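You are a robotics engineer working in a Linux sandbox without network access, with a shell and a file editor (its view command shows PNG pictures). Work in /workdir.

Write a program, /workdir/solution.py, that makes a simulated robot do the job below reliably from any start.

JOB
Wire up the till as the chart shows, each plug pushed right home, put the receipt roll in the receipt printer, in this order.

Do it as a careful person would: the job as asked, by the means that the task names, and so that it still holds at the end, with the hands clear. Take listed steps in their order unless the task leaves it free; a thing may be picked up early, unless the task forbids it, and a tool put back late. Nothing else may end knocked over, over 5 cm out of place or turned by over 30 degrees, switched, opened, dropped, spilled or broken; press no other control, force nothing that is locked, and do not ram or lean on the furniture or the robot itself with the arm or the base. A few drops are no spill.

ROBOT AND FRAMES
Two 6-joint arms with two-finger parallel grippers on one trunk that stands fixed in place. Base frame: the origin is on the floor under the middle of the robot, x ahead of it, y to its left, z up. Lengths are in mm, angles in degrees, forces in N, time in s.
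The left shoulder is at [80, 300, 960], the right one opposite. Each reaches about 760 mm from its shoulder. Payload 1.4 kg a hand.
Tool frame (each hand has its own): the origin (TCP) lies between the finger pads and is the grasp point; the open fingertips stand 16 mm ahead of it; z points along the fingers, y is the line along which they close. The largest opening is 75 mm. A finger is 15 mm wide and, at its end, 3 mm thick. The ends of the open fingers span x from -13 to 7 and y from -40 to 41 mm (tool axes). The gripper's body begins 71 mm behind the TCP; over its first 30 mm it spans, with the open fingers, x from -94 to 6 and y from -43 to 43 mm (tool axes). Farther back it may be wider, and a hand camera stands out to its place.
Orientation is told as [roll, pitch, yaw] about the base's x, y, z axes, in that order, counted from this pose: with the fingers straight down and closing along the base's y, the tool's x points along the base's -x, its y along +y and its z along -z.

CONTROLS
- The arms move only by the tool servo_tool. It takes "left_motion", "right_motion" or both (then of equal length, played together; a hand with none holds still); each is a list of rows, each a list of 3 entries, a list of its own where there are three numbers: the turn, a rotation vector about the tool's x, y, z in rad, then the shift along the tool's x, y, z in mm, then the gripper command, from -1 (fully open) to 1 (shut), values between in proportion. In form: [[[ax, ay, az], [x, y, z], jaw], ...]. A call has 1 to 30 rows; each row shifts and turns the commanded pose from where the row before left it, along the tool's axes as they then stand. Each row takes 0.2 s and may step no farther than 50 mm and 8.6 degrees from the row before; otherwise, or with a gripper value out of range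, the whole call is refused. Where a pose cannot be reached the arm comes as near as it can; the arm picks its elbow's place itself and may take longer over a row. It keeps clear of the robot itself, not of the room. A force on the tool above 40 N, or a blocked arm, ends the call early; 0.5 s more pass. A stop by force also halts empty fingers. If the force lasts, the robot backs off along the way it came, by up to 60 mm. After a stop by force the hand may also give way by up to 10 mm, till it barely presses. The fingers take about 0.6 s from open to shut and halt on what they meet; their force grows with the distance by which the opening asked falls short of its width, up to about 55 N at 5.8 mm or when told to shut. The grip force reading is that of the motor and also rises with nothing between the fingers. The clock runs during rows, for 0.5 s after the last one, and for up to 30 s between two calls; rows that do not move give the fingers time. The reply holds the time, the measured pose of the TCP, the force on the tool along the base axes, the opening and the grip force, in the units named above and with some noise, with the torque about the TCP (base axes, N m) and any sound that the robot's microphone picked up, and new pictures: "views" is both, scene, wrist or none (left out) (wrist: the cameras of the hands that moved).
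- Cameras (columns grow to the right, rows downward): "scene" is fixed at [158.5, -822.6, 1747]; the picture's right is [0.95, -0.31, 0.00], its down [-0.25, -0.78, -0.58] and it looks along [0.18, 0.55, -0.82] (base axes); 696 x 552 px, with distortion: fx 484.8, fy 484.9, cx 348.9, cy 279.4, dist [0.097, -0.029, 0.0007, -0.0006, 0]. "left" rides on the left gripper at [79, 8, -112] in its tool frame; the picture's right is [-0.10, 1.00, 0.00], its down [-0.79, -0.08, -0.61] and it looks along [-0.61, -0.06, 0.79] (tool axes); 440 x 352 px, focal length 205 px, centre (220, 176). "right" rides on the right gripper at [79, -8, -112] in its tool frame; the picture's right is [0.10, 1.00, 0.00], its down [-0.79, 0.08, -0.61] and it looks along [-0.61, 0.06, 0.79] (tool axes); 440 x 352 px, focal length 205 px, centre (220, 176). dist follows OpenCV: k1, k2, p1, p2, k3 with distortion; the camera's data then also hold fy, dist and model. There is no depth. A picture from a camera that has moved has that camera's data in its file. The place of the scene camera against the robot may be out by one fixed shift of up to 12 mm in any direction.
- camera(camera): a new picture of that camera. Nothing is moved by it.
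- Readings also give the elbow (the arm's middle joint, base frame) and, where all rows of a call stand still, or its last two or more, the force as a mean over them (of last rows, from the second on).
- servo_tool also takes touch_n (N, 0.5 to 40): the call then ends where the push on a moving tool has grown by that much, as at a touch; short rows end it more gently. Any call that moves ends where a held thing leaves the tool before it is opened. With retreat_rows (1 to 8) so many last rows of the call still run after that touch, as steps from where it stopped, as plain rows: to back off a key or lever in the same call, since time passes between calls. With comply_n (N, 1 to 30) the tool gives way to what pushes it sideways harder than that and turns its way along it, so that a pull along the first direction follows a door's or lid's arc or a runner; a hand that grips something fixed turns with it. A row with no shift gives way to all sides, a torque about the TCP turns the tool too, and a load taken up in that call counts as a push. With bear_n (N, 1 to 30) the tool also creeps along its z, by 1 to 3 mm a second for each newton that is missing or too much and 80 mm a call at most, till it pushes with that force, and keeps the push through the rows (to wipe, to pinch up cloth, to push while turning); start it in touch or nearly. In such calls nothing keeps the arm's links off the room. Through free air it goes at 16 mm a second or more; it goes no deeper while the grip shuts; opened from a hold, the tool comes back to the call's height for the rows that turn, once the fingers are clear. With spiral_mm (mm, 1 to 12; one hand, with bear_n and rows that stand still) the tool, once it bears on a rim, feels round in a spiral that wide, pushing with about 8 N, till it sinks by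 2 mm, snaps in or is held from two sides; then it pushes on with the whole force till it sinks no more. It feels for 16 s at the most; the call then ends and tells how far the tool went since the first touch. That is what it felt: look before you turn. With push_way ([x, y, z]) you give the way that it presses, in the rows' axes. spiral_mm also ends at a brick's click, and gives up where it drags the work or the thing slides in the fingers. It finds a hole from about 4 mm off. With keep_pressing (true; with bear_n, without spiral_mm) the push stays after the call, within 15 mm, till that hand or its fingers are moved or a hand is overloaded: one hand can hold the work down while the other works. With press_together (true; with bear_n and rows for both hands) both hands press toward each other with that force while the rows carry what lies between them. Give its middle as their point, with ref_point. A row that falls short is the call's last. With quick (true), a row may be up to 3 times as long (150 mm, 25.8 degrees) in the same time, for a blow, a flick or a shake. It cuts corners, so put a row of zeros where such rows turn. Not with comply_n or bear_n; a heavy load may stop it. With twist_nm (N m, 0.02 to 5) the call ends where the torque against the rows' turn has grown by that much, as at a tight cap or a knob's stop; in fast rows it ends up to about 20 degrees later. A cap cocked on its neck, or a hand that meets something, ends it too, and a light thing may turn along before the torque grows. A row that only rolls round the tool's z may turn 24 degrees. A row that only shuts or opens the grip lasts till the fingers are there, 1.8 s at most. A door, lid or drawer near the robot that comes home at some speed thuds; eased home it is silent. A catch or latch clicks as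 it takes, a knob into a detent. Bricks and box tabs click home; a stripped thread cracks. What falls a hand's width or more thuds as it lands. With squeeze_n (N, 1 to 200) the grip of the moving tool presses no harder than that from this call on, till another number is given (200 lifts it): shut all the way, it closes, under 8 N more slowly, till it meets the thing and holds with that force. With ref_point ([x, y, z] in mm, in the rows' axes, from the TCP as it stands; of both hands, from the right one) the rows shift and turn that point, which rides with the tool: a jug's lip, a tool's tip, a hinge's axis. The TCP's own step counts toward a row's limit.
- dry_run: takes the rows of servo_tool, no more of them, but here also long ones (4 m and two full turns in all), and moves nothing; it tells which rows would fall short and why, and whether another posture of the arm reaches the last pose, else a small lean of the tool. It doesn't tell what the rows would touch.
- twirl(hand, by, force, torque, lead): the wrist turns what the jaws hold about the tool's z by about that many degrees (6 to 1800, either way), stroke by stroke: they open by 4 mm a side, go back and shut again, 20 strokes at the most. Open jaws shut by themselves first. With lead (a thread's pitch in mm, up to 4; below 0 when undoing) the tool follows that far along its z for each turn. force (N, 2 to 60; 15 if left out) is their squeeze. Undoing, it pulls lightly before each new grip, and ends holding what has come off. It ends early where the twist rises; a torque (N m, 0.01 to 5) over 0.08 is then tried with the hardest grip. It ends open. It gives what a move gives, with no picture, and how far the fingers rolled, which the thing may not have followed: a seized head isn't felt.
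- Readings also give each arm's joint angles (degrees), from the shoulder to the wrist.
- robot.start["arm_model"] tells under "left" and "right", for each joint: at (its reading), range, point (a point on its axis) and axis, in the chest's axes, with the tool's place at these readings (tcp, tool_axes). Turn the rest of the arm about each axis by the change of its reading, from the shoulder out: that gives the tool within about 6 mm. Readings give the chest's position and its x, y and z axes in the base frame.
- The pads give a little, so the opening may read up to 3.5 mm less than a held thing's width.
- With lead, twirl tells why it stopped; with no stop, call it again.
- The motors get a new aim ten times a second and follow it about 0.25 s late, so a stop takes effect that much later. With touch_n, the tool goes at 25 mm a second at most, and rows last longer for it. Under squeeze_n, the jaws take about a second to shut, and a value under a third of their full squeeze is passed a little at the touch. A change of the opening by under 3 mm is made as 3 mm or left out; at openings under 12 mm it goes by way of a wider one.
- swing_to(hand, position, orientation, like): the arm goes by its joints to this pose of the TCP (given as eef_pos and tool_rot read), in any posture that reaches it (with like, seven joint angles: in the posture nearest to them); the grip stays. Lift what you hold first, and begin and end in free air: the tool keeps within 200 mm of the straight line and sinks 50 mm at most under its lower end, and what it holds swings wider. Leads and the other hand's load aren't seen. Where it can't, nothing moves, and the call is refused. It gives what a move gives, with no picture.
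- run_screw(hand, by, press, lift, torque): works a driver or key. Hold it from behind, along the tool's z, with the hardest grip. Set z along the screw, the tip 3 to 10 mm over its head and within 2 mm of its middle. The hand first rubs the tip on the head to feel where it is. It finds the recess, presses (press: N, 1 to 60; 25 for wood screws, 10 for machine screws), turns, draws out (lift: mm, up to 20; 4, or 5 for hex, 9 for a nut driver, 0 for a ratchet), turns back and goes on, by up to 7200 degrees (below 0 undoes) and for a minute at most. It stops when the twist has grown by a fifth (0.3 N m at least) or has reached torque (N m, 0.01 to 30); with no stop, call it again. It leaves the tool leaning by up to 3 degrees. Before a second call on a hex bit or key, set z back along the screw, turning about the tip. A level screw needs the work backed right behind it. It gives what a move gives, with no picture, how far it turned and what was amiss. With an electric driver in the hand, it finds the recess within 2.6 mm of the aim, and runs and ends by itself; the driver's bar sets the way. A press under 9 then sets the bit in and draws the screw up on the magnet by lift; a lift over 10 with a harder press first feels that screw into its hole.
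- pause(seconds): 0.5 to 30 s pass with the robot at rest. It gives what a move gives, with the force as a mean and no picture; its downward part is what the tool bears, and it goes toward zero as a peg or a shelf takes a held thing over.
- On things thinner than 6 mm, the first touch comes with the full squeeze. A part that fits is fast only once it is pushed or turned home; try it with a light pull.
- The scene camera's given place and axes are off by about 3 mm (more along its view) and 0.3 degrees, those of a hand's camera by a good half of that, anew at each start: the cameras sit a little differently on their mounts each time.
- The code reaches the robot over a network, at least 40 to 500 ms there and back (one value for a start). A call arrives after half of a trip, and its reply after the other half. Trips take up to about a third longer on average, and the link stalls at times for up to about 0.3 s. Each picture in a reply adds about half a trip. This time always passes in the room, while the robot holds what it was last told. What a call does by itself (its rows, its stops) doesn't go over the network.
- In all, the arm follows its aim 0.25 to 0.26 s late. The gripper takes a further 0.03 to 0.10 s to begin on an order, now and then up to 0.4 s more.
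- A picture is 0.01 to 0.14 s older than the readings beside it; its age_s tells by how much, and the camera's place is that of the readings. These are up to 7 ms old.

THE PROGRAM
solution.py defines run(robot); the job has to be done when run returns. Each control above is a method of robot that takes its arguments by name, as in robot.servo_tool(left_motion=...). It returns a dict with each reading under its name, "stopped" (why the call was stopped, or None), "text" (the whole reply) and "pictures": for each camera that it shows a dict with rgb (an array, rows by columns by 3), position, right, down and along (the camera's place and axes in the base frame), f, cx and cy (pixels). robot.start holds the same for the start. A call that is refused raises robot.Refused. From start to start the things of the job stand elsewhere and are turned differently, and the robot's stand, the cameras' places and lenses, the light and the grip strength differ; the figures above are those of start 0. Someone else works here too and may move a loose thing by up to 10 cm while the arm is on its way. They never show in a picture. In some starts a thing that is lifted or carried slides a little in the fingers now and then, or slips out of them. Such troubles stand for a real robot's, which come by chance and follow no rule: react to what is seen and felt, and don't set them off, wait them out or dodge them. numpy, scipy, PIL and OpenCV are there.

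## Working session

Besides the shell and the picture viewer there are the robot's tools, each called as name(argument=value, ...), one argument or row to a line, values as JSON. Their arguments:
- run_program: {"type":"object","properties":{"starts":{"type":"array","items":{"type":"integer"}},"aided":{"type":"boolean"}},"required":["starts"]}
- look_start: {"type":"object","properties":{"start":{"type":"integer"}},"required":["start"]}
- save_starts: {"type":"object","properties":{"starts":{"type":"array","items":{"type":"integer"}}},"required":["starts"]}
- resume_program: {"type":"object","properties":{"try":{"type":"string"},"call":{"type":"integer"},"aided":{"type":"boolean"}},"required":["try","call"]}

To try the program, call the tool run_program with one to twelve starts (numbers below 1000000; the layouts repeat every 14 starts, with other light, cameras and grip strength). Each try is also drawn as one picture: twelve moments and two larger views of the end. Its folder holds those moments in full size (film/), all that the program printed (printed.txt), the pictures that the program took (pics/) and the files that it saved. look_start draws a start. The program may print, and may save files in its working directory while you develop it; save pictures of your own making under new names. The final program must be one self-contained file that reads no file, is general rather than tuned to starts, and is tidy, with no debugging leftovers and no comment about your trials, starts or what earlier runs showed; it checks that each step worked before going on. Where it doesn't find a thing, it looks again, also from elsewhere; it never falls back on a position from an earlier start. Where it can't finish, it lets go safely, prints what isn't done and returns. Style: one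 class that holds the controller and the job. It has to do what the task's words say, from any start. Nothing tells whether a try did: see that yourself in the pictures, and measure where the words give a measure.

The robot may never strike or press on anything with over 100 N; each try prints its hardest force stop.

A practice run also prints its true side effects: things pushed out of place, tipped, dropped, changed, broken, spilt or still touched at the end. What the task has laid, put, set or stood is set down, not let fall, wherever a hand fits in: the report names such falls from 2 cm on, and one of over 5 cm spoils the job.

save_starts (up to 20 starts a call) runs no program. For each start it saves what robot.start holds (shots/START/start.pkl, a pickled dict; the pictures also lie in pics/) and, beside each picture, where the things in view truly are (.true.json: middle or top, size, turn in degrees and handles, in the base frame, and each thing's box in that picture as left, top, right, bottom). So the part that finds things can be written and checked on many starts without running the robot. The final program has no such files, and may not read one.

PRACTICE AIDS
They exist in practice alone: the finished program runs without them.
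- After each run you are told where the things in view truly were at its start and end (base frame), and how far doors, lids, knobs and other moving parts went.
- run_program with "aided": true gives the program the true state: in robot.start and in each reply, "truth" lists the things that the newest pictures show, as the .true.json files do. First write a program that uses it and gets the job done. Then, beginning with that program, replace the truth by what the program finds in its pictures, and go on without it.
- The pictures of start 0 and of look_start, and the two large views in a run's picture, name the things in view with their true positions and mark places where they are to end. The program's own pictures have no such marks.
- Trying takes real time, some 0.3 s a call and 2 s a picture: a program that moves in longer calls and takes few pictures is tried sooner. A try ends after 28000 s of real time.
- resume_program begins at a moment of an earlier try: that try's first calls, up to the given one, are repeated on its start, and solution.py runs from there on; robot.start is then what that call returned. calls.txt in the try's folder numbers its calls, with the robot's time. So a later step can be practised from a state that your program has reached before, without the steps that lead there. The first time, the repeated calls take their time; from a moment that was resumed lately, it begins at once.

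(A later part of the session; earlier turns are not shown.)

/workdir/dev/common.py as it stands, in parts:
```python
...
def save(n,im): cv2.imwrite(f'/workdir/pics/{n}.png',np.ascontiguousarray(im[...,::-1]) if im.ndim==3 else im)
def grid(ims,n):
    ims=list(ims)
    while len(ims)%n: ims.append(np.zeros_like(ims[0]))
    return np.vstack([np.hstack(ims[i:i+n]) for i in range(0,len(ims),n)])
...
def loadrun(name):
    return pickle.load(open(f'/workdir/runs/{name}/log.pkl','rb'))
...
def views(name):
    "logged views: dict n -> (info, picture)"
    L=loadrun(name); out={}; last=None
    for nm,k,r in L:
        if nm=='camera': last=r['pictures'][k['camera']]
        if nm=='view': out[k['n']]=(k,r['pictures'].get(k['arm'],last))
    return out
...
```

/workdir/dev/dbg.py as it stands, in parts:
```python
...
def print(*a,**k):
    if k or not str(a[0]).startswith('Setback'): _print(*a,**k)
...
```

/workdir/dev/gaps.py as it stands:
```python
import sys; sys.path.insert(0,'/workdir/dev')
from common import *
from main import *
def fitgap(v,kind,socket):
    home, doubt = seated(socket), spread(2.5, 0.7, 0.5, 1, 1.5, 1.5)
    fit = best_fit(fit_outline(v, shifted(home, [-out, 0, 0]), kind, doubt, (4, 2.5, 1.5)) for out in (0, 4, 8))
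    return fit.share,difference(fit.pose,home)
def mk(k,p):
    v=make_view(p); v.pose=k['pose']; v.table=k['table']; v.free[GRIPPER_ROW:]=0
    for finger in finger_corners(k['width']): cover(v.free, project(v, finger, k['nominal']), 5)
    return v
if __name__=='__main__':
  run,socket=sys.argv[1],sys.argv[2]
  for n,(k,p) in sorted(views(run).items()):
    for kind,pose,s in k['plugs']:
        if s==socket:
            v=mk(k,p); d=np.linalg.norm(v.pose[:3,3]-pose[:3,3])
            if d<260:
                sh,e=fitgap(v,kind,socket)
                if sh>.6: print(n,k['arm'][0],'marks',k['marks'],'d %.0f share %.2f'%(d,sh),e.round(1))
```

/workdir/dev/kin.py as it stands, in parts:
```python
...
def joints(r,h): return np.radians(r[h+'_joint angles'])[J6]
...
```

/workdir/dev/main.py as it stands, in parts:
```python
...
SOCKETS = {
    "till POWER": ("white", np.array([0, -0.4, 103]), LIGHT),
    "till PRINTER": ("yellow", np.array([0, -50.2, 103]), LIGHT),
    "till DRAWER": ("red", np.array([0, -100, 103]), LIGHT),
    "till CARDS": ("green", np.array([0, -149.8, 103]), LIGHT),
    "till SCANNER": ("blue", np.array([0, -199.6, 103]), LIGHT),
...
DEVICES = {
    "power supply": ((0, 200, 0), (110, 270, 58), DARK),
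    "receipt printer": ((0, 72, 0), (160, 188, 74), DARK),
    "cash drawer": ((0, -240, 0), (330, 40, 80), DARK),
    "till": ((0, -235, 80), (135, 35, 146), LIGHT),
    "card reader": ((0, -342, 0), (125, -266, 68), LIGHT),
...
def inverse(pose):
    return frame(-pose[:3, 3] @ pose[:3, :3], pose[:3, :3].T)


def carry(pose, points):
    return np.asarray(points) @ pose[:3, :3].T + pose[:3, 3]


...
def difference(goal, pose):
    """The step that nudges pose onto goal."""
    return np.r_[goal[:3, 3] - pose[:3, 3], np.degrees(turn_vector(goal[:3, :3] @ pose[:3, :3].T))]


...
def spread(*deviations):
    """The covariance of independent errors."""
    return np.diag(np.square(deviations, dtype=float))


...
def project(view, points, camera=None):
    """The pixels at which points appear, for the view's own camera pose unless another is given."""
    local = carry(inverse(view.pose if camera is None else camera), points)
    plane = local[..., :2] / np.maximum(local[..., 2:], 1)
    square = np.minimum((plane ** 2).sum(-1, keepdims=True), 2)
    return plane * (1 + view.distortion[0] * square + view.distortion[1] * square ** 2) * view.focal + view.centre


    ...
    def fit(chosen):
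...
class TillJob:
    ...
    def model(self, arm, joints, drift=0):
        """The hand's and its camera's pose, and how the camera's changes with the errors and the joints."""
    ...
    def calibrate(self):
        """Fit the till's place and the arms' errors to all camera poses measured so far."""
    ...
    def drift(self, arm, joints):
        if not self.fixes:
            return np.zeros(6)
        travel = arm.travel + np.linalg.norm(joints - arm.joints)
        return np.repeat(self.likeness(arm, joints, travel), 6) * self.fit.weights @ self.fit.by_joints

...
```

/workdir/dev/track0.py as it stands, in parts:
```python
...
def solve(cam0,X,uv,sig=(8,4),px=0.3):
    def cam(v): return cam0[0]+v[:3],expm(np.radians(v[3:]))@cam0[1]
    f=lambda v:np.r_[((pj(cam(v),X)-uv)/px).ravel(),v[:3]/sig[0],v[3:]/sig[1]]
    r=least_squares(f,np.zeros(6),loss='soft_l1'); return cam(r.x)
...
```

View /workdir/pics/show.png

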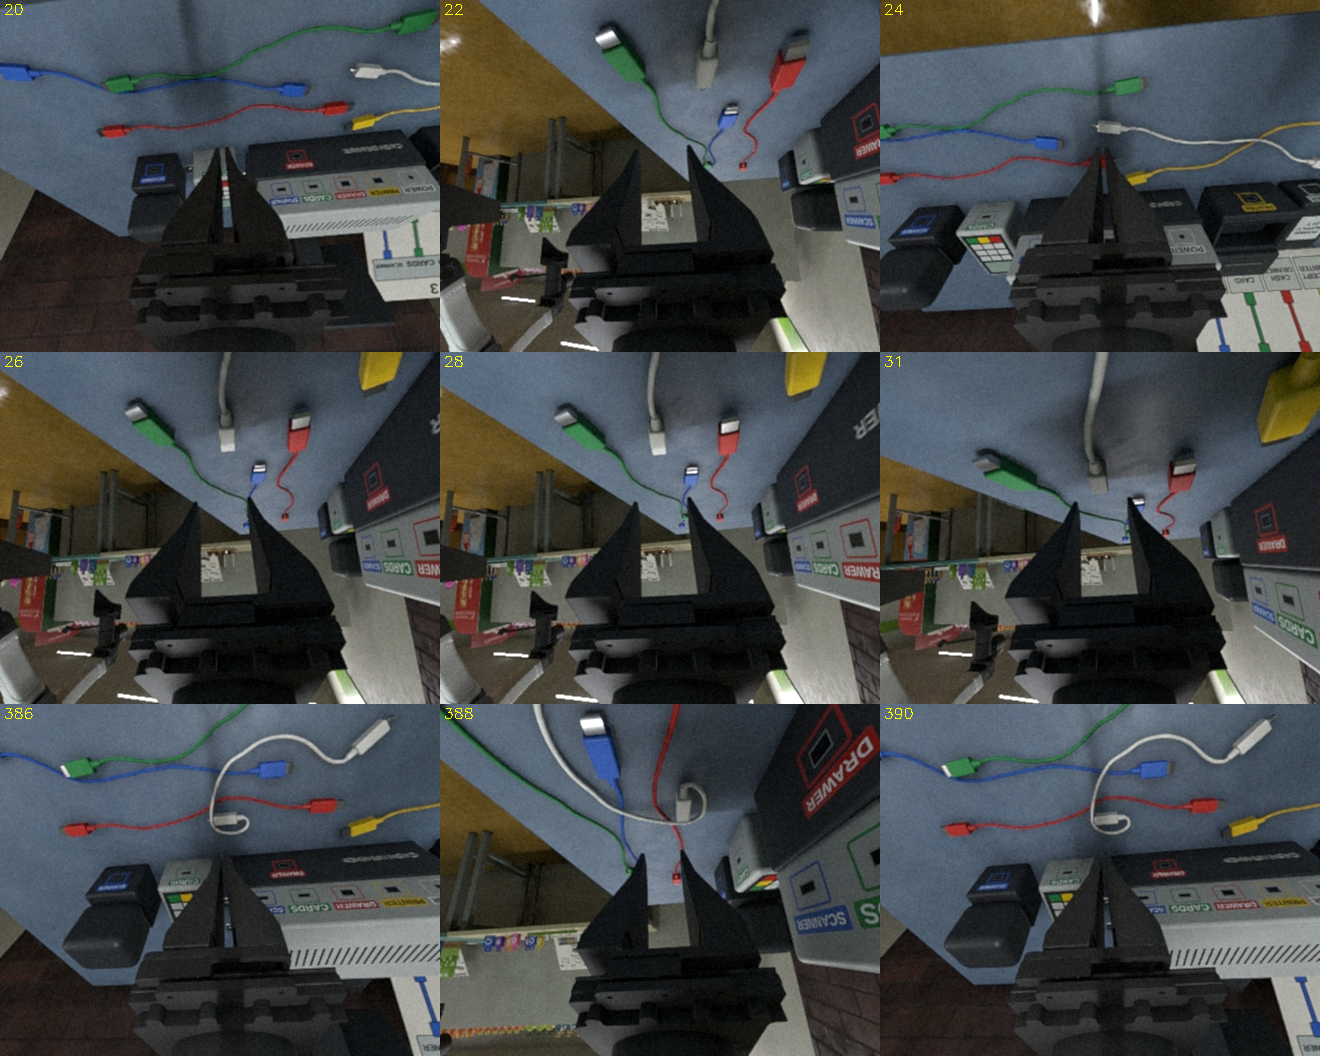

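```bash
cd /workdir && sed -n 1,224p src/d_plugs.py
```

```text
# ---------------------------------------------------------------- plugs and the roll in pictures

# How each paint differs from the table in log(red / green) and log(blue / green).
HUE = {"white": (0.145, -0.16), "yellow": (0.43, -2.0), "red": (1.7, -0.22),
       "green": (-0.95, -0.95), "blue": (-0.55, 0.55)}
# Weights of red, green and blue that make a plug stand out from the table, the fingers and the devices.
TINT = {"yellow": (0.3, 0.7, -1), "red": (1, -0.9, -0.1), "green": (-0.6, 1, -0.5), "blue": (-1, -0.6, 1)}
TINT_AT_SOCKETS = {**TINT, "blue": (-1, 0, 1)}  # blind to the edges between light and dark devices
TABLE_GRID = lattice(np.r_[-270:70:1.5], np.r_[-700:500:1.5], [7])[:, :, 0]

# A thing's pose, and the share of its outline that the picture bears out.
Fit = namedtuple("Fit", "pose share")


def parts_of(kind):
    """The corners of a thing's body and, for a plug, those of its nose."""
    if kind == "roll":
        return [shape_of(kind)[0]]
    length, width, height, _, nose = PLUG[kind]
    corners = lattice(*[[-0.5, 0.5]] * 3).reshape(-1, 3)
    return [corners * [length, width, height], corners * [nose, *HOLE[kind]] + [(length + nose) / 2, 0, 0]]


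def grid_cells(points):
    """The points as pixels of a map over TABLE_GRID."""
    return (points[..., 1::-1] - TABLE_GRID[0, 0, 1::-1]) / 1.5


def in_sight(view, points):
    shown = (sample(view.free, project(view, points)) > 0.99) & (carry(inverse(view.pose), points)[..., 2] > 60)
    boxes = [(np.subtract(low, 3), np.add(high, 3)) for low, high, _ in DEVICES.values()]
    shown[shown] = ~hidden(points[shown], view.pose[:3, 3], boxes)
    return shown


def hues(view):
    log = np.log(blurred(view.image, 0.7) + 4)
    return log[..., ::2] - log[..., 1:2]


def table_hue(view):
    """The table's hue in this view, or None if it shows too little of it from above."""
    points = TABLE_GRID[40:160:5, 70:-40:5]
    way = view.pose[:3, 3] - points
    seen = sample(hues(view), project(view, points))[in_sight(view, points) & (way[..., 2] > np.hypot(*way.T[:2]).T)]
    return np.median(seen, 0) if len(seen) > 500 else None


def paint_in(view, colour):
    """How much each pixel looks like this paint, from 0 to 1."""
    hue, way = hues(view) - view.table, np.array(HUE[colour])
    if colour == "white":
        level = cv2.medianBlur(view.image[..., 0].astype(np.uint8), 101) + 4.0
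        paint = (np.clip(2.2 - 12 * np.linalg.norm(hue - way, axis=2), 0, 1)
                 * np.clip(3 * blurred(view.image[..., 0], 0.7) / level - 2.6, 0, 1))
    else:
        along, across = hue @ way / (way @ way), hue @ [way[1], -way[0]] / (way @ way)
        paint = np.clip(4 * along - 1, 0, 1) * np.clip(4 - 7 * abs(across) / np.maximum(along, 0.1), 0, 1)
    return (paint * view.free).astype(np.float32)


def plug_blobs(paint, colour):
    """Rough poses of the plugs in a map of one paint over TABLE_GRID."""
    _, width, height, _, _ = PLUG[colour]
    thick = blurred(paint, 2.7)
    peaks = (thick == cv2.dilate(thick, np.ones((15, 15)))) & (thick > 0.55)
    parts = [(lattice(np.r_[-12:13:4], [-4, 0, 4], [0]), 1.0), (lattice([-19, -22, -25], [0], [0]), 0.4),
             (lattice(np.r_[-24:25:8], [-width / 2 - 7, width / 2 + 7], [0]), -1.0),
             (lattice([-23, 23], [-6, 6], [0]), -0.4), (lattice([23, 29, 33], [0], [0]), -0.3)]
    points = np.vstack([part.reshape(-1, 3) for part, _ in parts])
    weights = np.concatenate([np.full(part[..., 0].size, weight / part[..., 0].size) for part, weight in parts])
    yaws = np.r_[0:360:10]
    turned = np.array([points @ euler(yaw=yaw).T for yaw in yaws])
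    found = []
    for peak in TABLE_GRID[peaks][np.argsort(-thick[peaks])[:10]]:
        centres = (peak + lattice(np.r_[-8:9:2], np.r_[-8:9:2], [0])).reshape(-1, 3)
        cells = grid_cells(centres[:, None, None] + turned).reshape(-1, len(points), 2)
        scores = (sample(paint, cells) @ weights).reshape(len(centres), -1)
        i, j = np.unravel_index(scores.argmax(), scores.shape)
        if scores[i, j] > 0.6 and all(np.linalg.norm(centres[i] - pose[:3, 3]) > 12 for pose in found):
            found.append(frame((*centres[i, :2], height / 2), euler(yaw=yaws[j])))
    return found


def shape_of(thing):
    """The corners of a plug's or the roll's core, the radius that rounds them, and the balls of a plug's sleeve."""
    if thing == "roll":
        rim = np.array([euler(pitch=angle)[0] * (ROLL_RADIUS - 0.5) for angle in range(0, 360, 15)])
        return np.vstack([rim + [0, side * (ROLL_WIDTH / 2 - 0.5), 0] for side in (1, -1)]), 0.5, np.zeros((0, 4))
    length, width, height, radius, _ = PLUG[thing]
    corners = lattice(*[[-1, 1]] * 3).reshape(-1, 3) * (np.array([length, width, height]) / 2 - radius)
    return corners, radius, np.linspace((-length / 2, 0, 0, 4), (-length / 2 - SLEEVE, 0, 0, 3), 9)


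def outline_of(view, pose, thing):
    """Points of a thing's core, the picture's directions from them to its outline, and how far out that lies."""
    corners, radius, sleeve = shape_of(thing)
    pixels = project(view, carry(pose, corners)).astype(np.float32)
    hull = cv2.convexHull(pixels, returnPoints=False).ravel()
    scale = view.focal[0] / max(carry(inverse(view.pose), pose[:3, 3])[2], 30)
    balls, outline = project(view, carry(pose, sleeve[:, :3])), []

    def square_to(way):
        return np.array([way[1], -way[0]]) / max(np.linalg.norm(way), 1e-6)

    for a, b in zip(hull, np.roll(hull, -1)):
        out = square_to(pixels[b] - pixels[a])
        out *= np.sign(out @ (pixels[a] - pixels.mean(0)))
        count = int(np.linalg.norm(pixels[b] - pixels[a]) / 1.5)
        for share in (np.arange(count) + 0.5) / max(count, 1):
            edge = pixels[a] + share * (pixels[b] - pixels[a]) + out * radius * scale
            if (np.linalg.norm(edge - balls, axis=1) > sleeve[:, 3] * scale + 1.5).all():
                outline.append([*(corners[a] + share * (corners[b] - corners[a])), *out, radius])
    for (*point, girth), pixel in zip(sleeve[1:-1], balls[1:-1]):
        for out in np.outer((1, -1), square_to(balls[-1] - balls[0])):
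            if cv2.pointPolygonTest(pixels[hull], tuple(pixel + out * girth * scale), True) < -2 - radius * scale:
                outline.append([*point, *out, girth])
    points, outs, radii = np.split(np.reshape(outline, (-1, 6)), [3, 5], axis=1)
    return points, outs, radii[:, 0]


def signal_of(view, thing, tints):
    """A grey picture in which this thing is bright, and what lies around it is near or under zero."""
    if thing == "roll":
        palest = view.image.min(2)
        return blurred(palest - 0.7 * np.median(palest[:GRIPPER_ROW]), 0.8)
    red, blue = np.exp(view.table)
    return blurred(view.image @ tints.get(thing, (0.3, 0.7, -(0.3 * red + 0.7) / blue)), 0.6)


def fit_outline(view, guess, thing, covariance, reaches, tints=TINT):
    """Lay a thing's outline on the picture, from a guess with this covariance in the thing's own axes."""
    signal = signal_of(view, thing, tints)
    step, trust = np.zeros(6), np.linalg.inv(covariance)

    def posed(change):
        return guess @ nudged(np.eye(4), change)

    def outline(change):
        placed = carry(posed(change), points)
        depth = np.maximum(carry(inverse(view.pose), placed)[:, 2], 30)
        return project(view, placed) + outs * (radii * view.focal[0] / depth)[:, None]

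    for reach in reaches:
        if carry(inverse(view.pose) @ posed(step), shape_of(thing)[0])[:, 2].min() < 20:
            return Fit(guess, 0.0)  # it is not in front of the camera
        points, outs, radii = outline_of(view, posed(step), thing)
        if len(points) < 12:
            return Fit(guess, 0.0)
        lines = outline(step)[:, None] + np.arange(-reach - 2.5, reach + 2.51, 0.5)[:, None] * outs[:, None]
        profile, each = sample(signal, lines), np.arange(len(points))
        fall = profile[:, 2:-6] - profile[:, 6:-2]
        edginess = fall * np.clip(1 - np.maximum(profile[:, 8:], 0) / np.maximum(profile[:, :-8], 1), 0, 1)
        at = edginess[:, 1:-1].argmax(1) + 1
        for _ in range(2):
            at = np.clip(at + np.argmax([fall[each, at + k] for k in (-1, 0, 1)], 0) - 1, 1, fall.shape[1] - 2)
        a, b, c = (fall[each, at + k] for k in (-1, 0, 1))
        exact = np.clip(0.5 * (a - c) / np.minimum(a - 2 * b + c, -1e-6), -1, 1)
        edges = lines[each, at + 4] + outs * 0.5 * exact[:, None]
        found = ((sample(view.free, lines).min(1) > 0.5)
                 & (edginess[each, at] > max(3, 0.25 * np.percentile(edginess.max(1), 70))))
        for _ in range(4):
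            miss = ((edges - outline(step)) * outs).sum(1)
            slope = np.transpose([((edges - outline(step + e / 100)) * outs).sum(1) - miss for e in np.eye(6)]) * 100
            weighted = slope.T * found / (1 + (miss / (0.3 * reach)) ** 2) / 0.8 ** 2
            step = step - np.linalg.solve(weighted @ slope + trust, weighted @ miss + trust @ step)
    return Fit(posed(step), np.mean(found & (abs(miss) < 0.67 * reaches[-1])))


def best_fit(fits):
    return max(fits, key=lambda fit: fit.share)


def fit_lying(view, guess, colour, turns, shifts=((0, 0),), flat_within=22):
    """Fit a plug that lies on the table near a guess, starting from these further rolls and these shifts of it.

    Its lead may hold it tipped or with its tail up; if it is nearly level, it is taken to lie flat."""
    fits = []
    for turning, shift in product(turns, shifts):
        middle = guess[:2, 3] + euler(yaw=heading(guess))[:2, :2] @ shift
        start = lying(colour, *middle, heading(guess), roll_of(guess) + turning)
        if not is_loose(guess):
            start[2, 3] = guess[2, 3]
        level = np.kron(np.eye(2), euler(roll_of(guess) + turning))
        fit = fit_outline(view, start, colour, level.T @ spread(5, 5, 2.5, 12, 6, 8) @ level, (7, 4, 2.5, 1.5))
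        fits.append((fit.share - 0.13 * bool(turning), fit))
    pose, share = max(fits, key=lambda item: item[0])[1]
    roll, pitch, yaw = Rotation.from_matrix(pose[:3, :3]).as_euler("xyz", degrees=True)
    symmetry = 90 if PLUG[colour][1] == PLUG[colour][2] else 180
    roll = (roll + symmetry / 2) % symmetry - symmetry / 2
    return Fit(frame(pose[:3, 3], euler(roll * (abs(roll) > flat_within), pitch * (abs(pitch) > 5), yaw)), share)


def spot_roll(view):
    """The fit of the roll on the table or on its cradle, or None."""
    points = TABLE_GRID[::2, ::2] + [0, 0, 20]
    paint = blurred(sample(paint_in(view, "white"), project(view, points)) * in_sight(view, points), 4)
    if paint.max() < 0.6:
        return None
    place, doubt = points.reshape(-1, 3)[paint.argmax()], spread(12, 12, 2.5, 0.5, 0.5, 15)
    fit = best_fit(fit_outline(view, frame(place, euler(yaw=yaw)), "roll", doubt, (12, 7, 4, 2.5))
                   for yaw in range(-90, 90, 30))
    return fit if fit.share > 0.45 else None


def read_table(view, covered):
    """What a view shows of the table, leaving out the bodies whose corners are given.

    Gives where it is in sight, the map of each paint, and the plugs as (colour, fit)."""
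    mask = np.ones_like(view.free)
    for corners in covered:
        if carry(inverse(view.pose), corners)[:, 2].min() > 30:
            cover(mask, project(view, corners), 4)
    pixels = project(view, TABLE_GRID)
    shown = in_sight(view, TABLE_GRID) & (sample(mask, pixels) > 0.99)
    on_table = shown & (TABLE_GRID[..., 0] > TABLE_FRONT + 6)
    paints = {colour: sample(paint_in(view, colour), pixels) * on_table for colour in PAINT}
    coloured = np.max([paints[colour] for colour in TINT], 0)
    paints["white"] *= cv2.dilate(coloured, np.ones((3, 3))) < 0.3  # the blurred rim of a colour can look white
    plugs = [(colour, fit_lying(view, guess, colour, (0, 90)))
             for colour in PAINT for guess in plug_blobs(paints[colour], colour)]
    return shown, paints, [(colour, fit) for colour, fit in plugs if fit.share > 0.5]
```

```bash
cd /workdir && cat src/c_marks.py
```

```text
# ---------------------------------------------------------------- the camera's pose from the sockets' marks


def draw_mark(name, y, z, blur):
    """The look of a socket with its painted frame and label at these places on its face."""
    colour, _, shade = SOCKETS[name]

    def patch(width, height, up=0.0):
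        return ((ndtr((y + width / 2) / blur[0]) - ndtr((y - width / 2) / blur[0]))
                * (ndtr((z - up + height / 2) / blur[1]) - ndtr((z - up - height / 2) / blur[1])))[..., None]

    ink = (25, 25, 25) if colour in ("white", "yellow") else (230, 230, 230)
    face, paint, ink, rim, hole = (np.array([shade, PAINT[colour], ink, (105,) * 3, (22,) * 3]) / 255) ** 2.2
    width, height = HOLE[colour]
    light = (face + (patch(30.85, 23.75) - patch(28.35, 21.25) + patch(45.75, 11.95, 20.5)) * (paint - face)
             + patch(41, 7, 20.5) * 0.3 * (ink - paint)
             + patch(width + 1.5, height + 1.5) * (rim - face) + patch(width, height) * (hole - rim))
    return np.maximum(light, 1e-4) ** (1 / 2.2)


def footprint(view, camera, place):
    """How far a pixel reaches along y and z on the devices' faces at this place."""
    if carry(inverse(camera), place)[2] < 50 or camera[0, 3] > -30:
        return np.full(2, np.inf)
    pixels = project(view, place + np.array([(0, 0, 0), (0, 1, 0), (0, 0, 1)]), camera)
    return np.linalg.norm(np.linalg.pinv((pixels[1:] - pixels[0]).T), axis=1)


def spot_mark(view, name, reach):
    """The pixel of a socket, sought within reach mm of where it should be, or None."""
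    place = SOCKETS[name][1]
    size = footprint(view, view.pose, place)
    if size.max() > 3.5:
        return None
    points = lattice([0], np.r_[-24 - reach:25 + reach], np.r_[-15 - reach:29 + reach])[0]
    pixels = project(view, place + points)
    free = (sample(view.free, pixels) > 0.99).astype(np.float32)
    if free.mean() < 0.15:
        return None
    inner = points[reach:-reach, reach:-reach]
    mark = blurred(draw_mark(name, inner[..., 1], inner[..., 2], 0.8 * size), 1.2)
    image, ones = blurred(sample(view.image, pixels), 1.2) / 255, np.ones(mark.shape[:2], np.float32)

    def total(a, b):
        return cv2.matchTemplate(a * free, np.ascontiguousarray(b), cv2.TM_CCORR)

    count = np.maximum(total(1, ones), 1)
    both = seen = drawn = 0
    for a, b in zip(cv2.split(image), cv2.split(mark)):
        sum_a, sum_b = total(a, ones), total(1, b)
        both += total(a, b) - sum_a * sum_b / count
        seen += total(a * a, ones) - sum_a ** 2 / count
        drawn += total(1, b * b) - sum_b ** 2 / count
    judged = (count > 0.5 * ones.size).astype(np.uint8)
    score = both / np.sqrt(np.maximum(seen * drawn, 1e-3)) * judged
    i, j = np.unravel_index(score.argmax(), score.shape)
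    if score[i, j] < 0.7 or not cv2.erode(judged, np.ones((3, 3)), borderValue=0)[i, j]:
        return None  # on the rim of what can be judged, the best score need not be a peak
    return project(view, place + [0, i - reach, j - reach])


def pose_from_spots(view, spots, prior, trust):
    """The camera pose that puts most of the spotted sockets on their pixels, and how many those are."""
    places, pixels = np.array([SOCKETS[name][1] for name in spots]), np.array(list(spots.values()))

    def fit(chosen):
        camera = prior
        for _ in range(3):
            now = project(view, places[chosen], camera).ravel()
            slope = np.transpose([project(view, places[chosen], nudged(camera, e / 100)).ravel() - now
                                  for e in np.eye(6)]) * 100
            pull = slope.T @ (pixels[chosen].ravel() - now) - trust @ difference(camera, prior)
            camera = nudged(camera, np.linalg.solve(slope.T @ slope + trust, pull))
        step = difference(camera, prior)
        miss = np.linalg.norm(project(view, places, camera) - pixels, axis=1)
        return np.minimum(miss ** 2, 25).sum() + step @ trust @ step, camera, np.flatnonzero(miss < 5)

    pairs = [[i, j] for i in range(len(places)) for j in range(max(0, i - 2), i + 1)]
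    agreeing = min(map(fit, pairs), key=lambda result: result[0])[2]
    return (fit(agreeing)[1] if len(agreeing) else prior), len(agreeing)


def compare_mark(view, image, name, blur):
    """Normal equations for the camera step that lays a drawn mark on the picture, or None if it is not seen."""
    place, (eye, axes) = SOCKETS[name][1], (view.pose[:3, 3], view.pose[:3, :3])
    size = footprint(view, view.pose, place)
    if size.max() > 3:
        return None
    corners = project(view, place + lattice([0], [-25, 25], [-15, 29]).reshape(-1, 3))
    low, high = (np.clip(c, 0, image.shape[1::-1]).astype(int) for c in (corners.min(0), corners.max(0) + 2))
    rows, columns = (index.ravel() for index in np.mgrid[low[1]:high[1], low[0]:high[0]])
    rays = np.c_[(np.c_[columns, rows] - view.centre) / view.focal, np.ones(len(rows))] @ axes.T
    rays *= -eye[0] / np.maximum(rays[:, :1], 1e-6)
    _, y, z = (eye + rays - place).T
    used = (abs(y) < np.where(z < 12, 19, 24.5)) & (z > -14.5) & (z < 28.5) & (view.free[rows, columns] > 0)
    if used.sum() * size.prod() < 180:
        return None
    rays, y, z, seen = rays[used], y[used], z[used], image[rows[used], columns[used]]
    mark, along_y, along_z = (draw_mark(name, y + a, z + b, size * blur) for a, b in ((0, 0), (0.05, 0), (0, 0.05)))
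    plain = (abs(y) > 21) | (abs(z - 20.5) > 4.5)
    weight = start = np.where(plain, 1, 0.05)
    for _ in range(3):
        error, gain = np.empty_like(mark), np.empty(3)
        for c in range(3):
            terms = np.c_[mark[:, c], np.ones(len(y)), mark[:, c] * y / 25, mark[:, c] * z / 25]
            normal = (terms.T * weight) @ terms + np.diag([1e-9, 0.002, 1e-9, 1e-9]) * len(y)
            lighting = np.linalg.solve(normal, (terms.T * weight) @ seen[:, c])
            error[:, c], gain[c] = seen[:, c] - terms @ lighting, lighting[0]
        length = np.linalg.norm(error, axis=1)
        scale = max(2.5 * np.median(length[plain]), 6)
        weight = start / (1 + (length / scale) ** 2) ** 2
    contrast = weight @ ((seen - np.average(seen, 0, weight)) ** 2).sum(1)
    label = (abs(y) < 22) & (abs(z - 20.5) < 5.5)
    miscoloured = blur < 1 and label.sum() > 5 and np.ptp(np.median(error[label], 0)) > 0.16 * gain.mean()
    if miscoloured or weight @ length ** 2 > 0.5 * contrast or gain.min() <= 0:
        return None
    slide = np.eye(3)[1:] - rays[:, 1:, None] / rays[:, :1, None] * np.eye(3)[0]
    slide = np.concatenate([slide, np.radians(np.cross(rays[:, None], slide))], 2)
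    slope = (np.stack([along_y - mark, along_z - mark], 2) / 0.05 * gain[:, None] @ slide).reshape(-1, 6)
    weighted = slope.T * np.repeat(weight, 3) / (2 * scale) ** 2
    return weighted @ slope, weighted @ error.ravel()


def track(view, covariance):
    """Correct view.pose by the sockets in sight; gives how many they are, the pose measured and its covariance."""
    prior, trust = view.pose, np.linalg.inv(covariance)
    deviations = np.sqrt(np.diag(covariance))
    doubt = deviations[:3].max() + 4.5 * deviations[3:].max()
    for reach in ([110] if doubt > 12 else []) + ([26 if doubt > 3 else 14] if doubt > 1.2 else []):
        spots = {name: pixel for name in SOCKETS if (pixel := spot_mark(view, name, reach)) is not None}
        if spots:
            view.pose, _ = pose_from_spots(view, spots, prior, trust)
    for blur in (2, 1.2, 0.8, 0.8):
        image = blurred(view.image, np.sqrt(blur ** 2 - 0.63))
        marks = [mark for name in SOCKETS if (mark := compare_mark(view, image, name, blur)) is not None]
        if not marks:
            break
        normal, pull = (sum(parts) for parts in zip(*marks))
        noise = np.linalg.inv(normal + 1e-3 * np.diag(np.diag(trust)))
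        measured = nudged(view.pose, noise @ pull)
        view.pose = nudged(view.pose, np.linalg.solve(normal + trust, pull - trust @ difference(view.pose, prior)))
    step = difference(view.pose, prior)
    if len(marks) < (4 if doubt > 12 else 2 if doubt > 5 else 1) or step @ trust @ step > 100:
        view.pose = prior
        return 0, None, None
    return len(marks), measured, noise + spread(0.1, 0.1, 0.1, 0.03, 0.03, 0.03)
```

```bash
cd /workdir/dev && cat > ov.py <<'EOF'
import sys; sys.path.insert(0,'/workdir/dev')
from gaps import *
run=sys.argv[1]; V=views(run); ims=[]
for n in [int(a) for a in sys.argv[2].split(',')]:
    k,p=V[n]; v=mk(k,p); z=1.5
    im=cv2.resize(np.clip(p['rgb']*1.3,0,255).astype(np.uint8),None,fx=z,fy=z,interpolation=cv2.INTER_CUBIC)
    for name,(c,place,_) in SOCKETS.items():
        P=place+np.array([(0,-11,-9),(0,11,-9),(0,11,9),(0,-11,9)])
        if carry(inverse(v.pose),P)[:,2].min()>30:
            cv2.polylines(im,[((project(v,P)+.5)*z*16).astype(np.int32)],True,(255,0,255),1,cv2.LINE_AA,4)
    for lo,hi,_ in DEVICES.values():
        P=np.array([(lo[0],lo[1],lo[2]),(lo[0],hi[1],lo[2]),(lo[0],hi[1],hi[2]),(lo[0],lo[1],hi[2])])
        if carry(inverse(v.pose),P)[:,2].min()>30:
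            cv2.polylines(im,[((project(v,P)+.5)*z*16).astype(np.int32)],True,(0,255,255),1,cv2.LINE_AA,4)
    cv2.putText(im,'%d m%d'%(n,k['marks']),(4,18),0,.6,(255,255,0),1)
    ims.append(im[:400])
save('show',grid(ims,2))
EOF
OMP_NUM_THREADS=1 python ov.py 057_start345 2,4,6,18,20,22
```

```text
(no output)
```

View /workdir/pics/show.png

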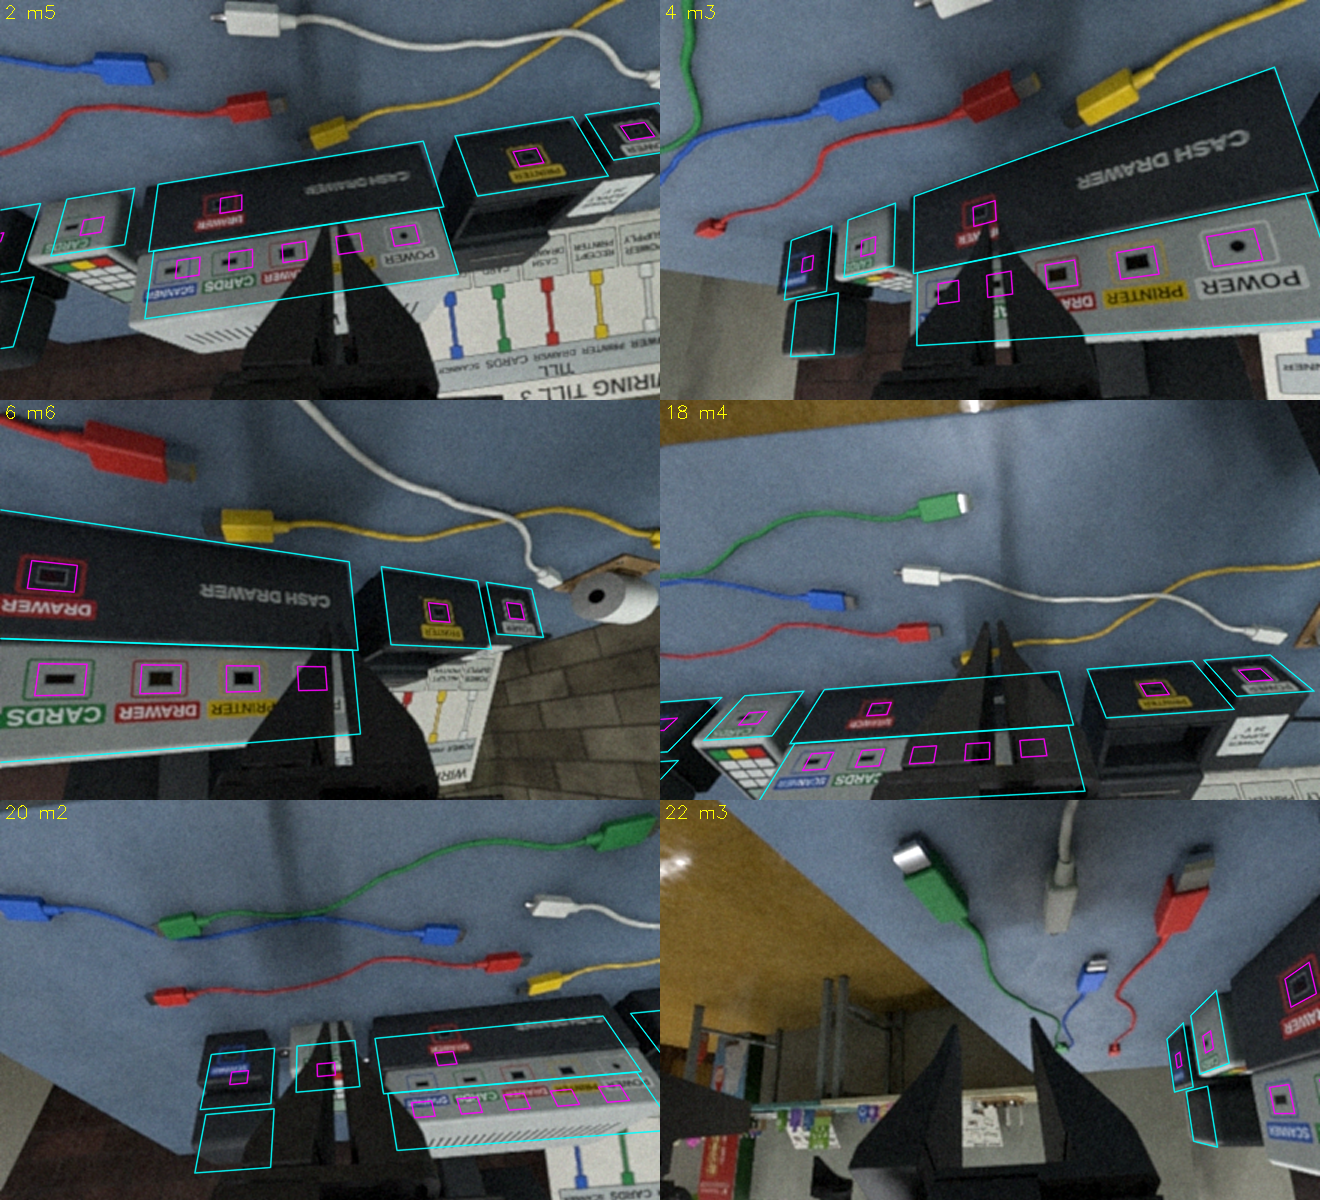

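```bash
cd /workdir/dev && cat > loo.py <<'EOF'
import sys; sys.path.insert(0,'/workdir/dev')
from common import *
from main import *
class R:
    Refused=Exception
def job(run):
    L=loadrun(run); r=R(); r.start=L[0][2]; j=TillJob(r)
    V=[k for n,k,_ in L if n=='view']; j.rough=j.till=V[0]['till']
    return j,V
def loo(j):
    out=[]
    for i in range(len(j.fixes)):
        s=slice(6*i,6*i+6); w=j.fit.weights[s]; out.append(w@np.linalg.solve(j.fit.trust[s,s],w))
    return np.array(out)
if __name__=='__main__':
  for run in sys.argv[1:]:
    j,V=job(run); A={a.name:a for a in j.arms}; worst=[]
    for k in V[:70]:
        if k['fix']:
            j.fixes.append(SimpleNamespace(n=k['n'],arm=A[k['arm']],joints=k['joints'],travel=k['travel'],pose=k['fix'][0],noise=k['fix'][1],marks=k['marks']))
            j.calibrate(); d=loo(j); i=d.argmax(); worst.append((d[i],j.fixes[i].n,j.fixes[i].marks,k['n']))
            if len(sys.argv)==2 and len(j.fixes)<22: print(k['n'],k['arm'][0],k['marks'],d.round().astype(int))
    print(run,len(j.fixes),'med %.1f'%np.median(d),'top',[(j.fixes[i].n,j.fixes[i].marks,int(d[i])) for i in np.argsort(-d)[:3]],'max ever %.0f n%d m%d at %d'%max(worst))
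EOF
OMP_NUM_THREADS=1 python loo.py 057_start345; OMP_NUM_THREADS=1 python loo.py $(ls ../runs | grep -E "^05[1247]_") | cut -c1-150
```

```text
2 l 5 [1]
4 l 3 [33 34]
6 l 6 [83  8 71]
9 r 7 [82  8 69  1]
11 r 8 [83  8 69  1  1]
13 r 8 [82  7 69  1  1  1]
18 l 4 [67  7 67  1  1  1  6]
20 l 2 [58  7 65  1  1  1  4  1]
22 l 3 [68 17 78  1  1  1  8  2 25]
24 l 3 [69 17 73  1  1  1 20 15 22 28]
26 l 4 [81 16 91  1  1  1 22 28  7 25 30]
28 l 4 [86 15 97  1  1  0 23 33 10 24  2 15]
31 l 3 [ 91  14 103   1   1   1  25  42   8  21   2  11  15]
40 l 7 [87 18 44  1  1  1 26 44  9 21  3 11 19 15]
42 l 7 [91 15 41  1  1  1 27 49  8 20  3  9 16  9 11]
44 l 6 [94 14 41  1  1  1 28 53  8 19  3  8 15 10  1  6]
58 l 8 [96 14 40  1  1  1 29 57  7 18  2  8 13  3  1  8 11]
61 l 6 [101  15  41   1   1   1  30  66   6  17   2   6  10   4   1   5  21  23]
63 l 7 [102  15  41   1   1   1  31  67   6  17   2   6   9   3   1   4  21  15   2]
83 l 5 [110  16  42   1   1   1  15  56   7  20   2   6  11   4   1   5  23  16   3  19]
85 l 8 [127  29  28   1   1   1  15  80   5  17   2   3   6   1   1   2   7   7   2  27  67]
057_start345 68 med 2.7 top [(2, 5, 198), (112, 2, 126), (20, 2, 91)] max ever 199 n2 m5 at 291
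051_start266 59 med 1.2 top [(267, 1, 10), (55, 4, 9), (264, 1, 8)] max ever 11 n267 m1 at 276
051_start267 52 med 1.0 top [(131, 1, 6), (227, 6, 5), (172, 6, 4)] max ever 9 n131 m1 at 140
051_start269 60 med 1.1 top [(142, 6, 11), (210, 6, 8), (11, 6, 6)] max ever 12 n142 m6 at 187
051_start270 61 med 1.0 top [(128, 6, 8), (195, 6, 6), (266, 1, 6)] max ever 9 n128 m6 at 187
051_start271 59 med 1.2 top [(174, 5, 9), (246, 6, 5), (6, 4, 4)] max ever 9 n174 m5 at 180
051_start272 63 med 1.5 top [(54, 4, 11), (184, 6, 9), (144, 4, 6)] max ever 11 n54 m4 at 56
051_start273 60 med 1.3 top [(39, 4, 11), (182, 6, 7), (11, 6, 6)] max ever 11 n39 m4 at 182
051_start275 65 med 2.1 top [(20, 6, 61), (230, 1, 38), (34, 2, 21)] max ever 68 n20 m6 at 216
051_start289 65 med 2.0 top [(2, 4, 39), (224, 1, 31), (152, 7, 10)] max ever 39 n2 m4 at 303
051_start303 59 med 1.9 top [(139, 1, 42), (22, 6, 31), (135, 1, 10)] max ever 47 n139 m1 at 225
051_start317 62 med 2.1 top [(20, 6, 82), (304, 5, 30), (179, 1, 13)] max ever 107 n20 m6 at 157
051_start331 64 med 2.0 top [(20, 6, 74), (143, 1, 41), (4, 5, 11)] max ever 95 n20 m6 at 127
052_start274 58 med 1.3 top [(209, 6, 8), (78, 6, 7), (130, 6, 6)] max ever 10 n78 m6 at 83
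052_start276 55 med 1.6 top [(11, 7, 8), (119, 6, 8), (65, 7, 7)] max ever 11 n11 m7 at 65
052_start277 60 med 1.2 top [(6, 4, 8), (140, 6, 4), (61, 6, 4)] max ever 12 n61 m6 at 106
052_start278 57 med 0.9 top [(178, 5, 6), (236, 6, 6), (11, 6, 5)] max ever 7 n236 m6 at 241
052_start279 54 med 2.0 top [(152, 5, 14), (135, 6, 11), (54, 4, 10)] max ever 14 n152 m5 at 154
052_start280 57 med 1.2 top [(177, 7, 10), (228, 6, 7), (9, 8, 6)] max ever 12 n177 m7 at 180
052_start281 59 med 1.1 top [(271, 3, 8), (88, 4, 7), (215, 6, 7)] max ever 9 n90 m3 at 90
052_start282 58 med 1.4 top [(113, 6, 9), (222, 6, 7), (13, 6, 4)] max ever 10 n11 m6 at 18
052_start283 60 med 1.1 top [(142, 6, 10), (206, 6, 8), (164, 2, 6)] max ever 11 n142 m6 at 161
052_start284 56 med 0.9 top [(110, 6, 15), (112, 5, 5), (213, 6, 5)] max ever 16 n110 m6 at 208
052_start285 53 med 1.3 top [(123, 6, 9), (11, 6, 8), (142, 1, 7)] max ever 10 n123 m6 at 128
052_start286 65 med 2.1 top [(36, 4, 10), (227, 4, 7), (213, 5, 7)] max ever 14 n36 m4 at 48
054_start290 58 med 1.3 top [(281, 4, 7), (187, 6, 7), (11, 7, 6)] max ever 8 n11 m7 at 52
054_start291 57 med 1.9 top [(62, 6, 13), (126, 6, 7), (113, 6, 7)] max ever 19 n62 m6 at 67
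054_start292 60 med 1.0 top [(82, 6, 11), (134, 6, 7), (11, 6, 6)] max ever 13 n82 m6 at 87
054_start293 57 med 1.1 top [(149, 5, 13), (54, 4, 6), (119, 2, 5)] max ever 14 n149 m5 at 153
054_start294 57 med 0.9 top [(190, 6, 8), (271, 1, 6), (267, 1, 5)] max ever 9 n190 m6 at 220
054_start295 52 med 1.0 top [(195, 6, 7), (160, 1, 5), (74, 3, 5)] max ever 8 n195 m6 at 234
054_start296 59 med 1.1 top [(111, 6, 14), (279, 7, 5), (282, 7, 5)] max ever 15 n111 m6 at 178
054_start297 64 med 0.7 top [(263, 6, 6), (23, 4, 6), (203, 4, 5)] max ever 7 n11 m6 at 18
054_start298 59 med 1.2 top [(116, 6, 10), (11, 7, 6), (191, 6, 4)] max ever 11 n116 m6 at 122
054_start299 57 med 1.2 top [(133, 1, 5), (169, 6, 5), (164, 1, 4)] max ever 7 n136 m1 at 146
054_start300 60 med 1.5 top [(54, 4, 15), (180, 4, 8), (105, 7, 7)] max ever 17 n54 m4 at 105
054_start301 62 med 1.2 top [(197, 6, 5), (11, 6, 5), (249, 6, 5)] max ever 7 n197 m6 at 228
057_start302 58 med 1.2 top [(119, 6, 15), (184, 6, 7), (4, 5, 6)] max ever 15 n119 m6 at 123
057_start304 58 med 1.6 top [(119, 6, 10), (192, 6, 7), (289, 4, 7)] max ever 11 n119 m6 at 124
057_start305 56 med 1.4 top [(62, 6, 16), (112, 6, 6), (170, 6, 6)] max ever 19 n62 m6 at 66
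057_start306 59 med 1.1 top [(83, 6, 7), (134, 6, 5), (211, 6, 5)] max ever 11 n83 m6 at 87
057_start307 59 med 1.3 top [(144, 5, 11), (53, 4, 8), (196, 6, 7)] max ever 11 n144 m5 at 149
057_start308 60 med 1.1 top [(148, 7, 11), (216, 6, 6), (9, 8, 5)] max ever 12 n148 m7 at 150
057_start309 56 med 0.6 top [(89, 3, 6), (259, 6, 4), (13, 5, 4)] max ever 7 n89 m3 at 165
057_start311 59 med 1.5 top [(80, 6, 13), (192, 6, 9), (56, 4, 7)] max ever 15 n80 m6 at 92
057_start345 68 med 2.7 top [(2, 5, 198), (112, 2, 126), (20, 2, 91)] max ever 199 n2 m5 at 291
057_start359 64 med 1.9 top [(157, 1, 39), (20, 6, 38), (52, 5, 10)] max ever 56 n20 m6 at 98
057_start373 64 med 2.0 top [(129, 1, 46), (2, 8, 31), (20, 6, 27)] max ever 57 n129 m1 at 155
057_start387 69 med 1.5 top [(20, 6, 68), (136, 1, 39), (48, 3, 13)] max ever 78 n20 m6 at 124
```

```bash
cd /workdir/dev && cat > loo2.py <<'EOF'
from loo import *
np.set_printoptions(precision=1)
for run in sys.argv[1:]:
    j,V=job(run); A={a.name:a for a in j.arms}
    F=[SimpleNamespace(n=k['n'],arm=A[k['arm']],joints=k['joints'],travel=k['travel'],pose=k['fix'][0],noise=k['fix'][1],marks=k['marks'],hand=k['hand']) for k in V if k['fix']][:100]
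    j.fixes=F[:8]; j.calibrate(); j.fixes=list(F); j.calibrate(); j.calibrate(); bad=[]
    while True:
        d=loo(j); i=d.argmax()
        if d[i]<22: break
        bad.append((j.fixes.pop(i),d[i])); j.calibrate()
    print(run)
    for f,d in bad:
        _,cam,_,bj=j.model(f.arm,f.joints,j.drift(f.arm,f.joints)); r=difference(f.pose,cam); W=np.linalg.inv(f.noise+spread(.7,.7,.7,.2,.2,.2))
        one=[((bj[:,q]@W@r)/(bj[:,q]@W@bj[:,q])) for q in range(6)]; left=[(r-bj[:,q]*one[q])@W@(r-bj[:,q]*one[q]) for q in range(6)]; q=int(np.argmin(left))
        print('  n%d %s m%d loo %.0f'%(f.n,f.arm.name[0],f.marks,d),'q',f.joints.round(),'res',r,'best joint',q,'%.1f'%one[q],'chi %.0f->%.0f'%(r@W@r,left[q]))
EOF
OMP_NUM_THREADS=1 python loo2.py 051_start275 051_start289 051_start303 051_start317 051_start331 057_start345 057_start359 057_start373 057_start387 | cut -c1-190
```

```text
051_start275
  n20 l m6 loo 40 q [18. 55. 40. 76. 89. 61.] res [-1.7  5.3 -3.6 -0.3 -0.6 -0.2] best joint 2 0.4 chi 39->33
  n230 l m1 loo 34 q [ 18.  69.  52.   5.  70. -19.] res [-1.9  3.2  0.4 -0.  -0.2  0.1] best joint 3 0.5 chi 24->14
  n447 l m6 loo 28 q [ 19.  57.  45.  61. 111.  61.] res [-2.8  4.  -3.1  0.1 -0.1 -0.1] best joint 2 0.6 chi 35->12
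051_start289
  n2 l m4 loo 38 q [  7.   1. 120.  39. 113.  47.] res [-9.8  1.9 -4.1 -0.3 -1.4 -0.4] best joint 0 0.4 chi 39->32
  n224 l m1 loo 32 q [ 18.  70.  52.   6.  69. -21.] res [-2.3  3.  -0.1  0.   0.1  0.2] best joint 3 0.6 chi 24->10
051_start303
  n139 l m1 loo 42 q [ 18.  71.  49.   7.  69. -21.] res [-1.8  3.9  0.  -0.1 -0.3  0.1] best joint 3 0.6 chi 31->17
  n22 l m6 loo 25 q [18. 54. 42. 76. 89. 61.] res [-0.7  4.3 -2.5 -0.4 -0.2 -0.1] best joint 2 0.3 chi 25->21
  n357 l m6 loo 24 q [ 19.  57.  46.  60. 111.  60.] res [-2.7  3.8 -3.6  0.2  0.  -0.2] best joint 2 0.7 chi 39->9
051_start317
  n20 l m6 loo 69 q [18. 56. 37. 74. 89. 62.] res [-2.4  7.  -3.8 -0.4 -0.5 -0.3] best joint 2 0.5 chi 62->52
  n419 l m6 loo 36 q [ 19.  58.  42.  60. 111.  61.] res [-2.6  4.2 -2.4  0.1 -0.3  0. ] best joint 2 0.5 chi 31->16
  n304 l m5 loo 30 q [ 24.  54.  73.  30. 128.  61.] res [ 2.   1.3 -3.   0.1 -0.1  0.1] best joint 0 -0.3 chi 20->8
051_start331
  n20 l m6 loo 66 q [18. 55. 39. 75. 89. 62.] res [-1.9  5.4 -3.5 -0.5 -0.6 -0.1] best joint 2 0.3 chi 52->48
  n143 l m1 loo 44 q [ 18.  73.  45.   9.  69. -20.] res [-2.8  2.3  0.2 -0.1 -0.1  0. ] best joint 3 0.5 chi 23->15
  n354 l m6 loo 28 q [ 19.  58.  44.  61. 111.  61.] res [-2.2  3.5 -1.9  0.1 -0.2  0.1] best joint 2 0.4 chi 23->13
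057_start345
  n2 l m5 loo 271 q [  6.   2. 119.  39. 112.  46.] res [-16.5   3.2  -2.7  -0.7  -2.   -1.1] best joint 0 1.7 chi 292->164
  n20 l m2 loo 104 q [ 29.  44.  56.  70. 108.  72.] res [-26.   14.6 -17.7  -3.5  -2.6  -1.8] best joint 4 -3.2 chi 150->38
  n112 l m2 loo 105 q [13. 58. 33. 71. 90. 57.] res [-13.8  -1.9 -10.1   1.2  -1.5   1.6] best joint 5 3.9 chi 130->18
  n4 l m3 loo 82 q [  6.   5. 135.   0. 104.  21.] res [ -9.7  -2.  -12.4  -0.   -3.7   0.6] best joint 0 0.6 chi 63->47
  n166 l m2 loo 35 q [ 25.  39.  67.  61. 109.  67.] res [-10.3   0.1  -4.9  -2.6   0.2   0. ] best joint 4 -1.9 chi 50->16
  n18 l m4 loo 33 q [ -7.   6. 116.  53.  89.  38.] res [-3.5  8.   1.7 -1.1 -0.6 -0.8] best joint 1 -0.7 chi 41->23
  n24 l m3 loo 38 q [  6.  13. 107.  55.  89.  51.] res [-9.6  1.   0.7 -1.  -1.6 -0.6] best joint 1 -1.0 chi 55->23
057_start359
  n157 l m1 loo 39 q [ 18.  71.  50.   7.  69. -21.] res [-3.4  3.   0.4  0.1  0.1  0.3] best joint 3 0.7 chi 33->16
  n20 l m6 loo 33 q [18. 53. 43. 76. 89. 61.] res [-1.3  3.9 -2.9 -0.3 -0.6 -0.1] best joint 4 0.3 chi 25->23
  n364 l m5 loo 25 q [ 19.  58.  46.  60. 111.  60.] res [-3.8  4.3 -4.4  0.2 -0.1 -0.3] best joint 2 0.8 chi 48->13
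057_start373
  n129 l m1 loo 47 q [ 18.  70.  49.   8.  69. -21.] res [-2.2  3.9  0.5  0.1 -0.1  0.2] best joint 3 0.7 chi 35->16
  n2 l m8 loo 30 q [ 10.   1. 120.  41. 114.  51.] res [ 1.6  3.4 -2.  -0.2  0.2 -0.4] best joint 2 0.2 chi 21->17
  n20 l m6 loo 24 q [18. 53. 43. 76. 89. 62.] res [-1.1  3.3 -2.1 -0.6 -0.9 -0.4] best joint 3 -0.3 chi 24->21
057_start387
  n20 l m6 loo 60 q [18. 55. 41. 76. 89. 61.] res [-2.8  4.8 -2.5 -0.6 -0.6 -0.4] best joint 5 -0.6 chi 43->34
  n136 l m1 loo 43 q [ 18.  72.  46.   9.  69. -21.] res [-3.5  4.4  0.2  0.1 -0.   0.1] best joint 3 0.9 chi 53->23
  n130 l m1 loo 27 q [ 18.  72.  49.   7.  69. -21.] res [-2.2  2.9 -0.5 -0.   0.1 -0. ] best joint 3 0.6 chi 19->8
```

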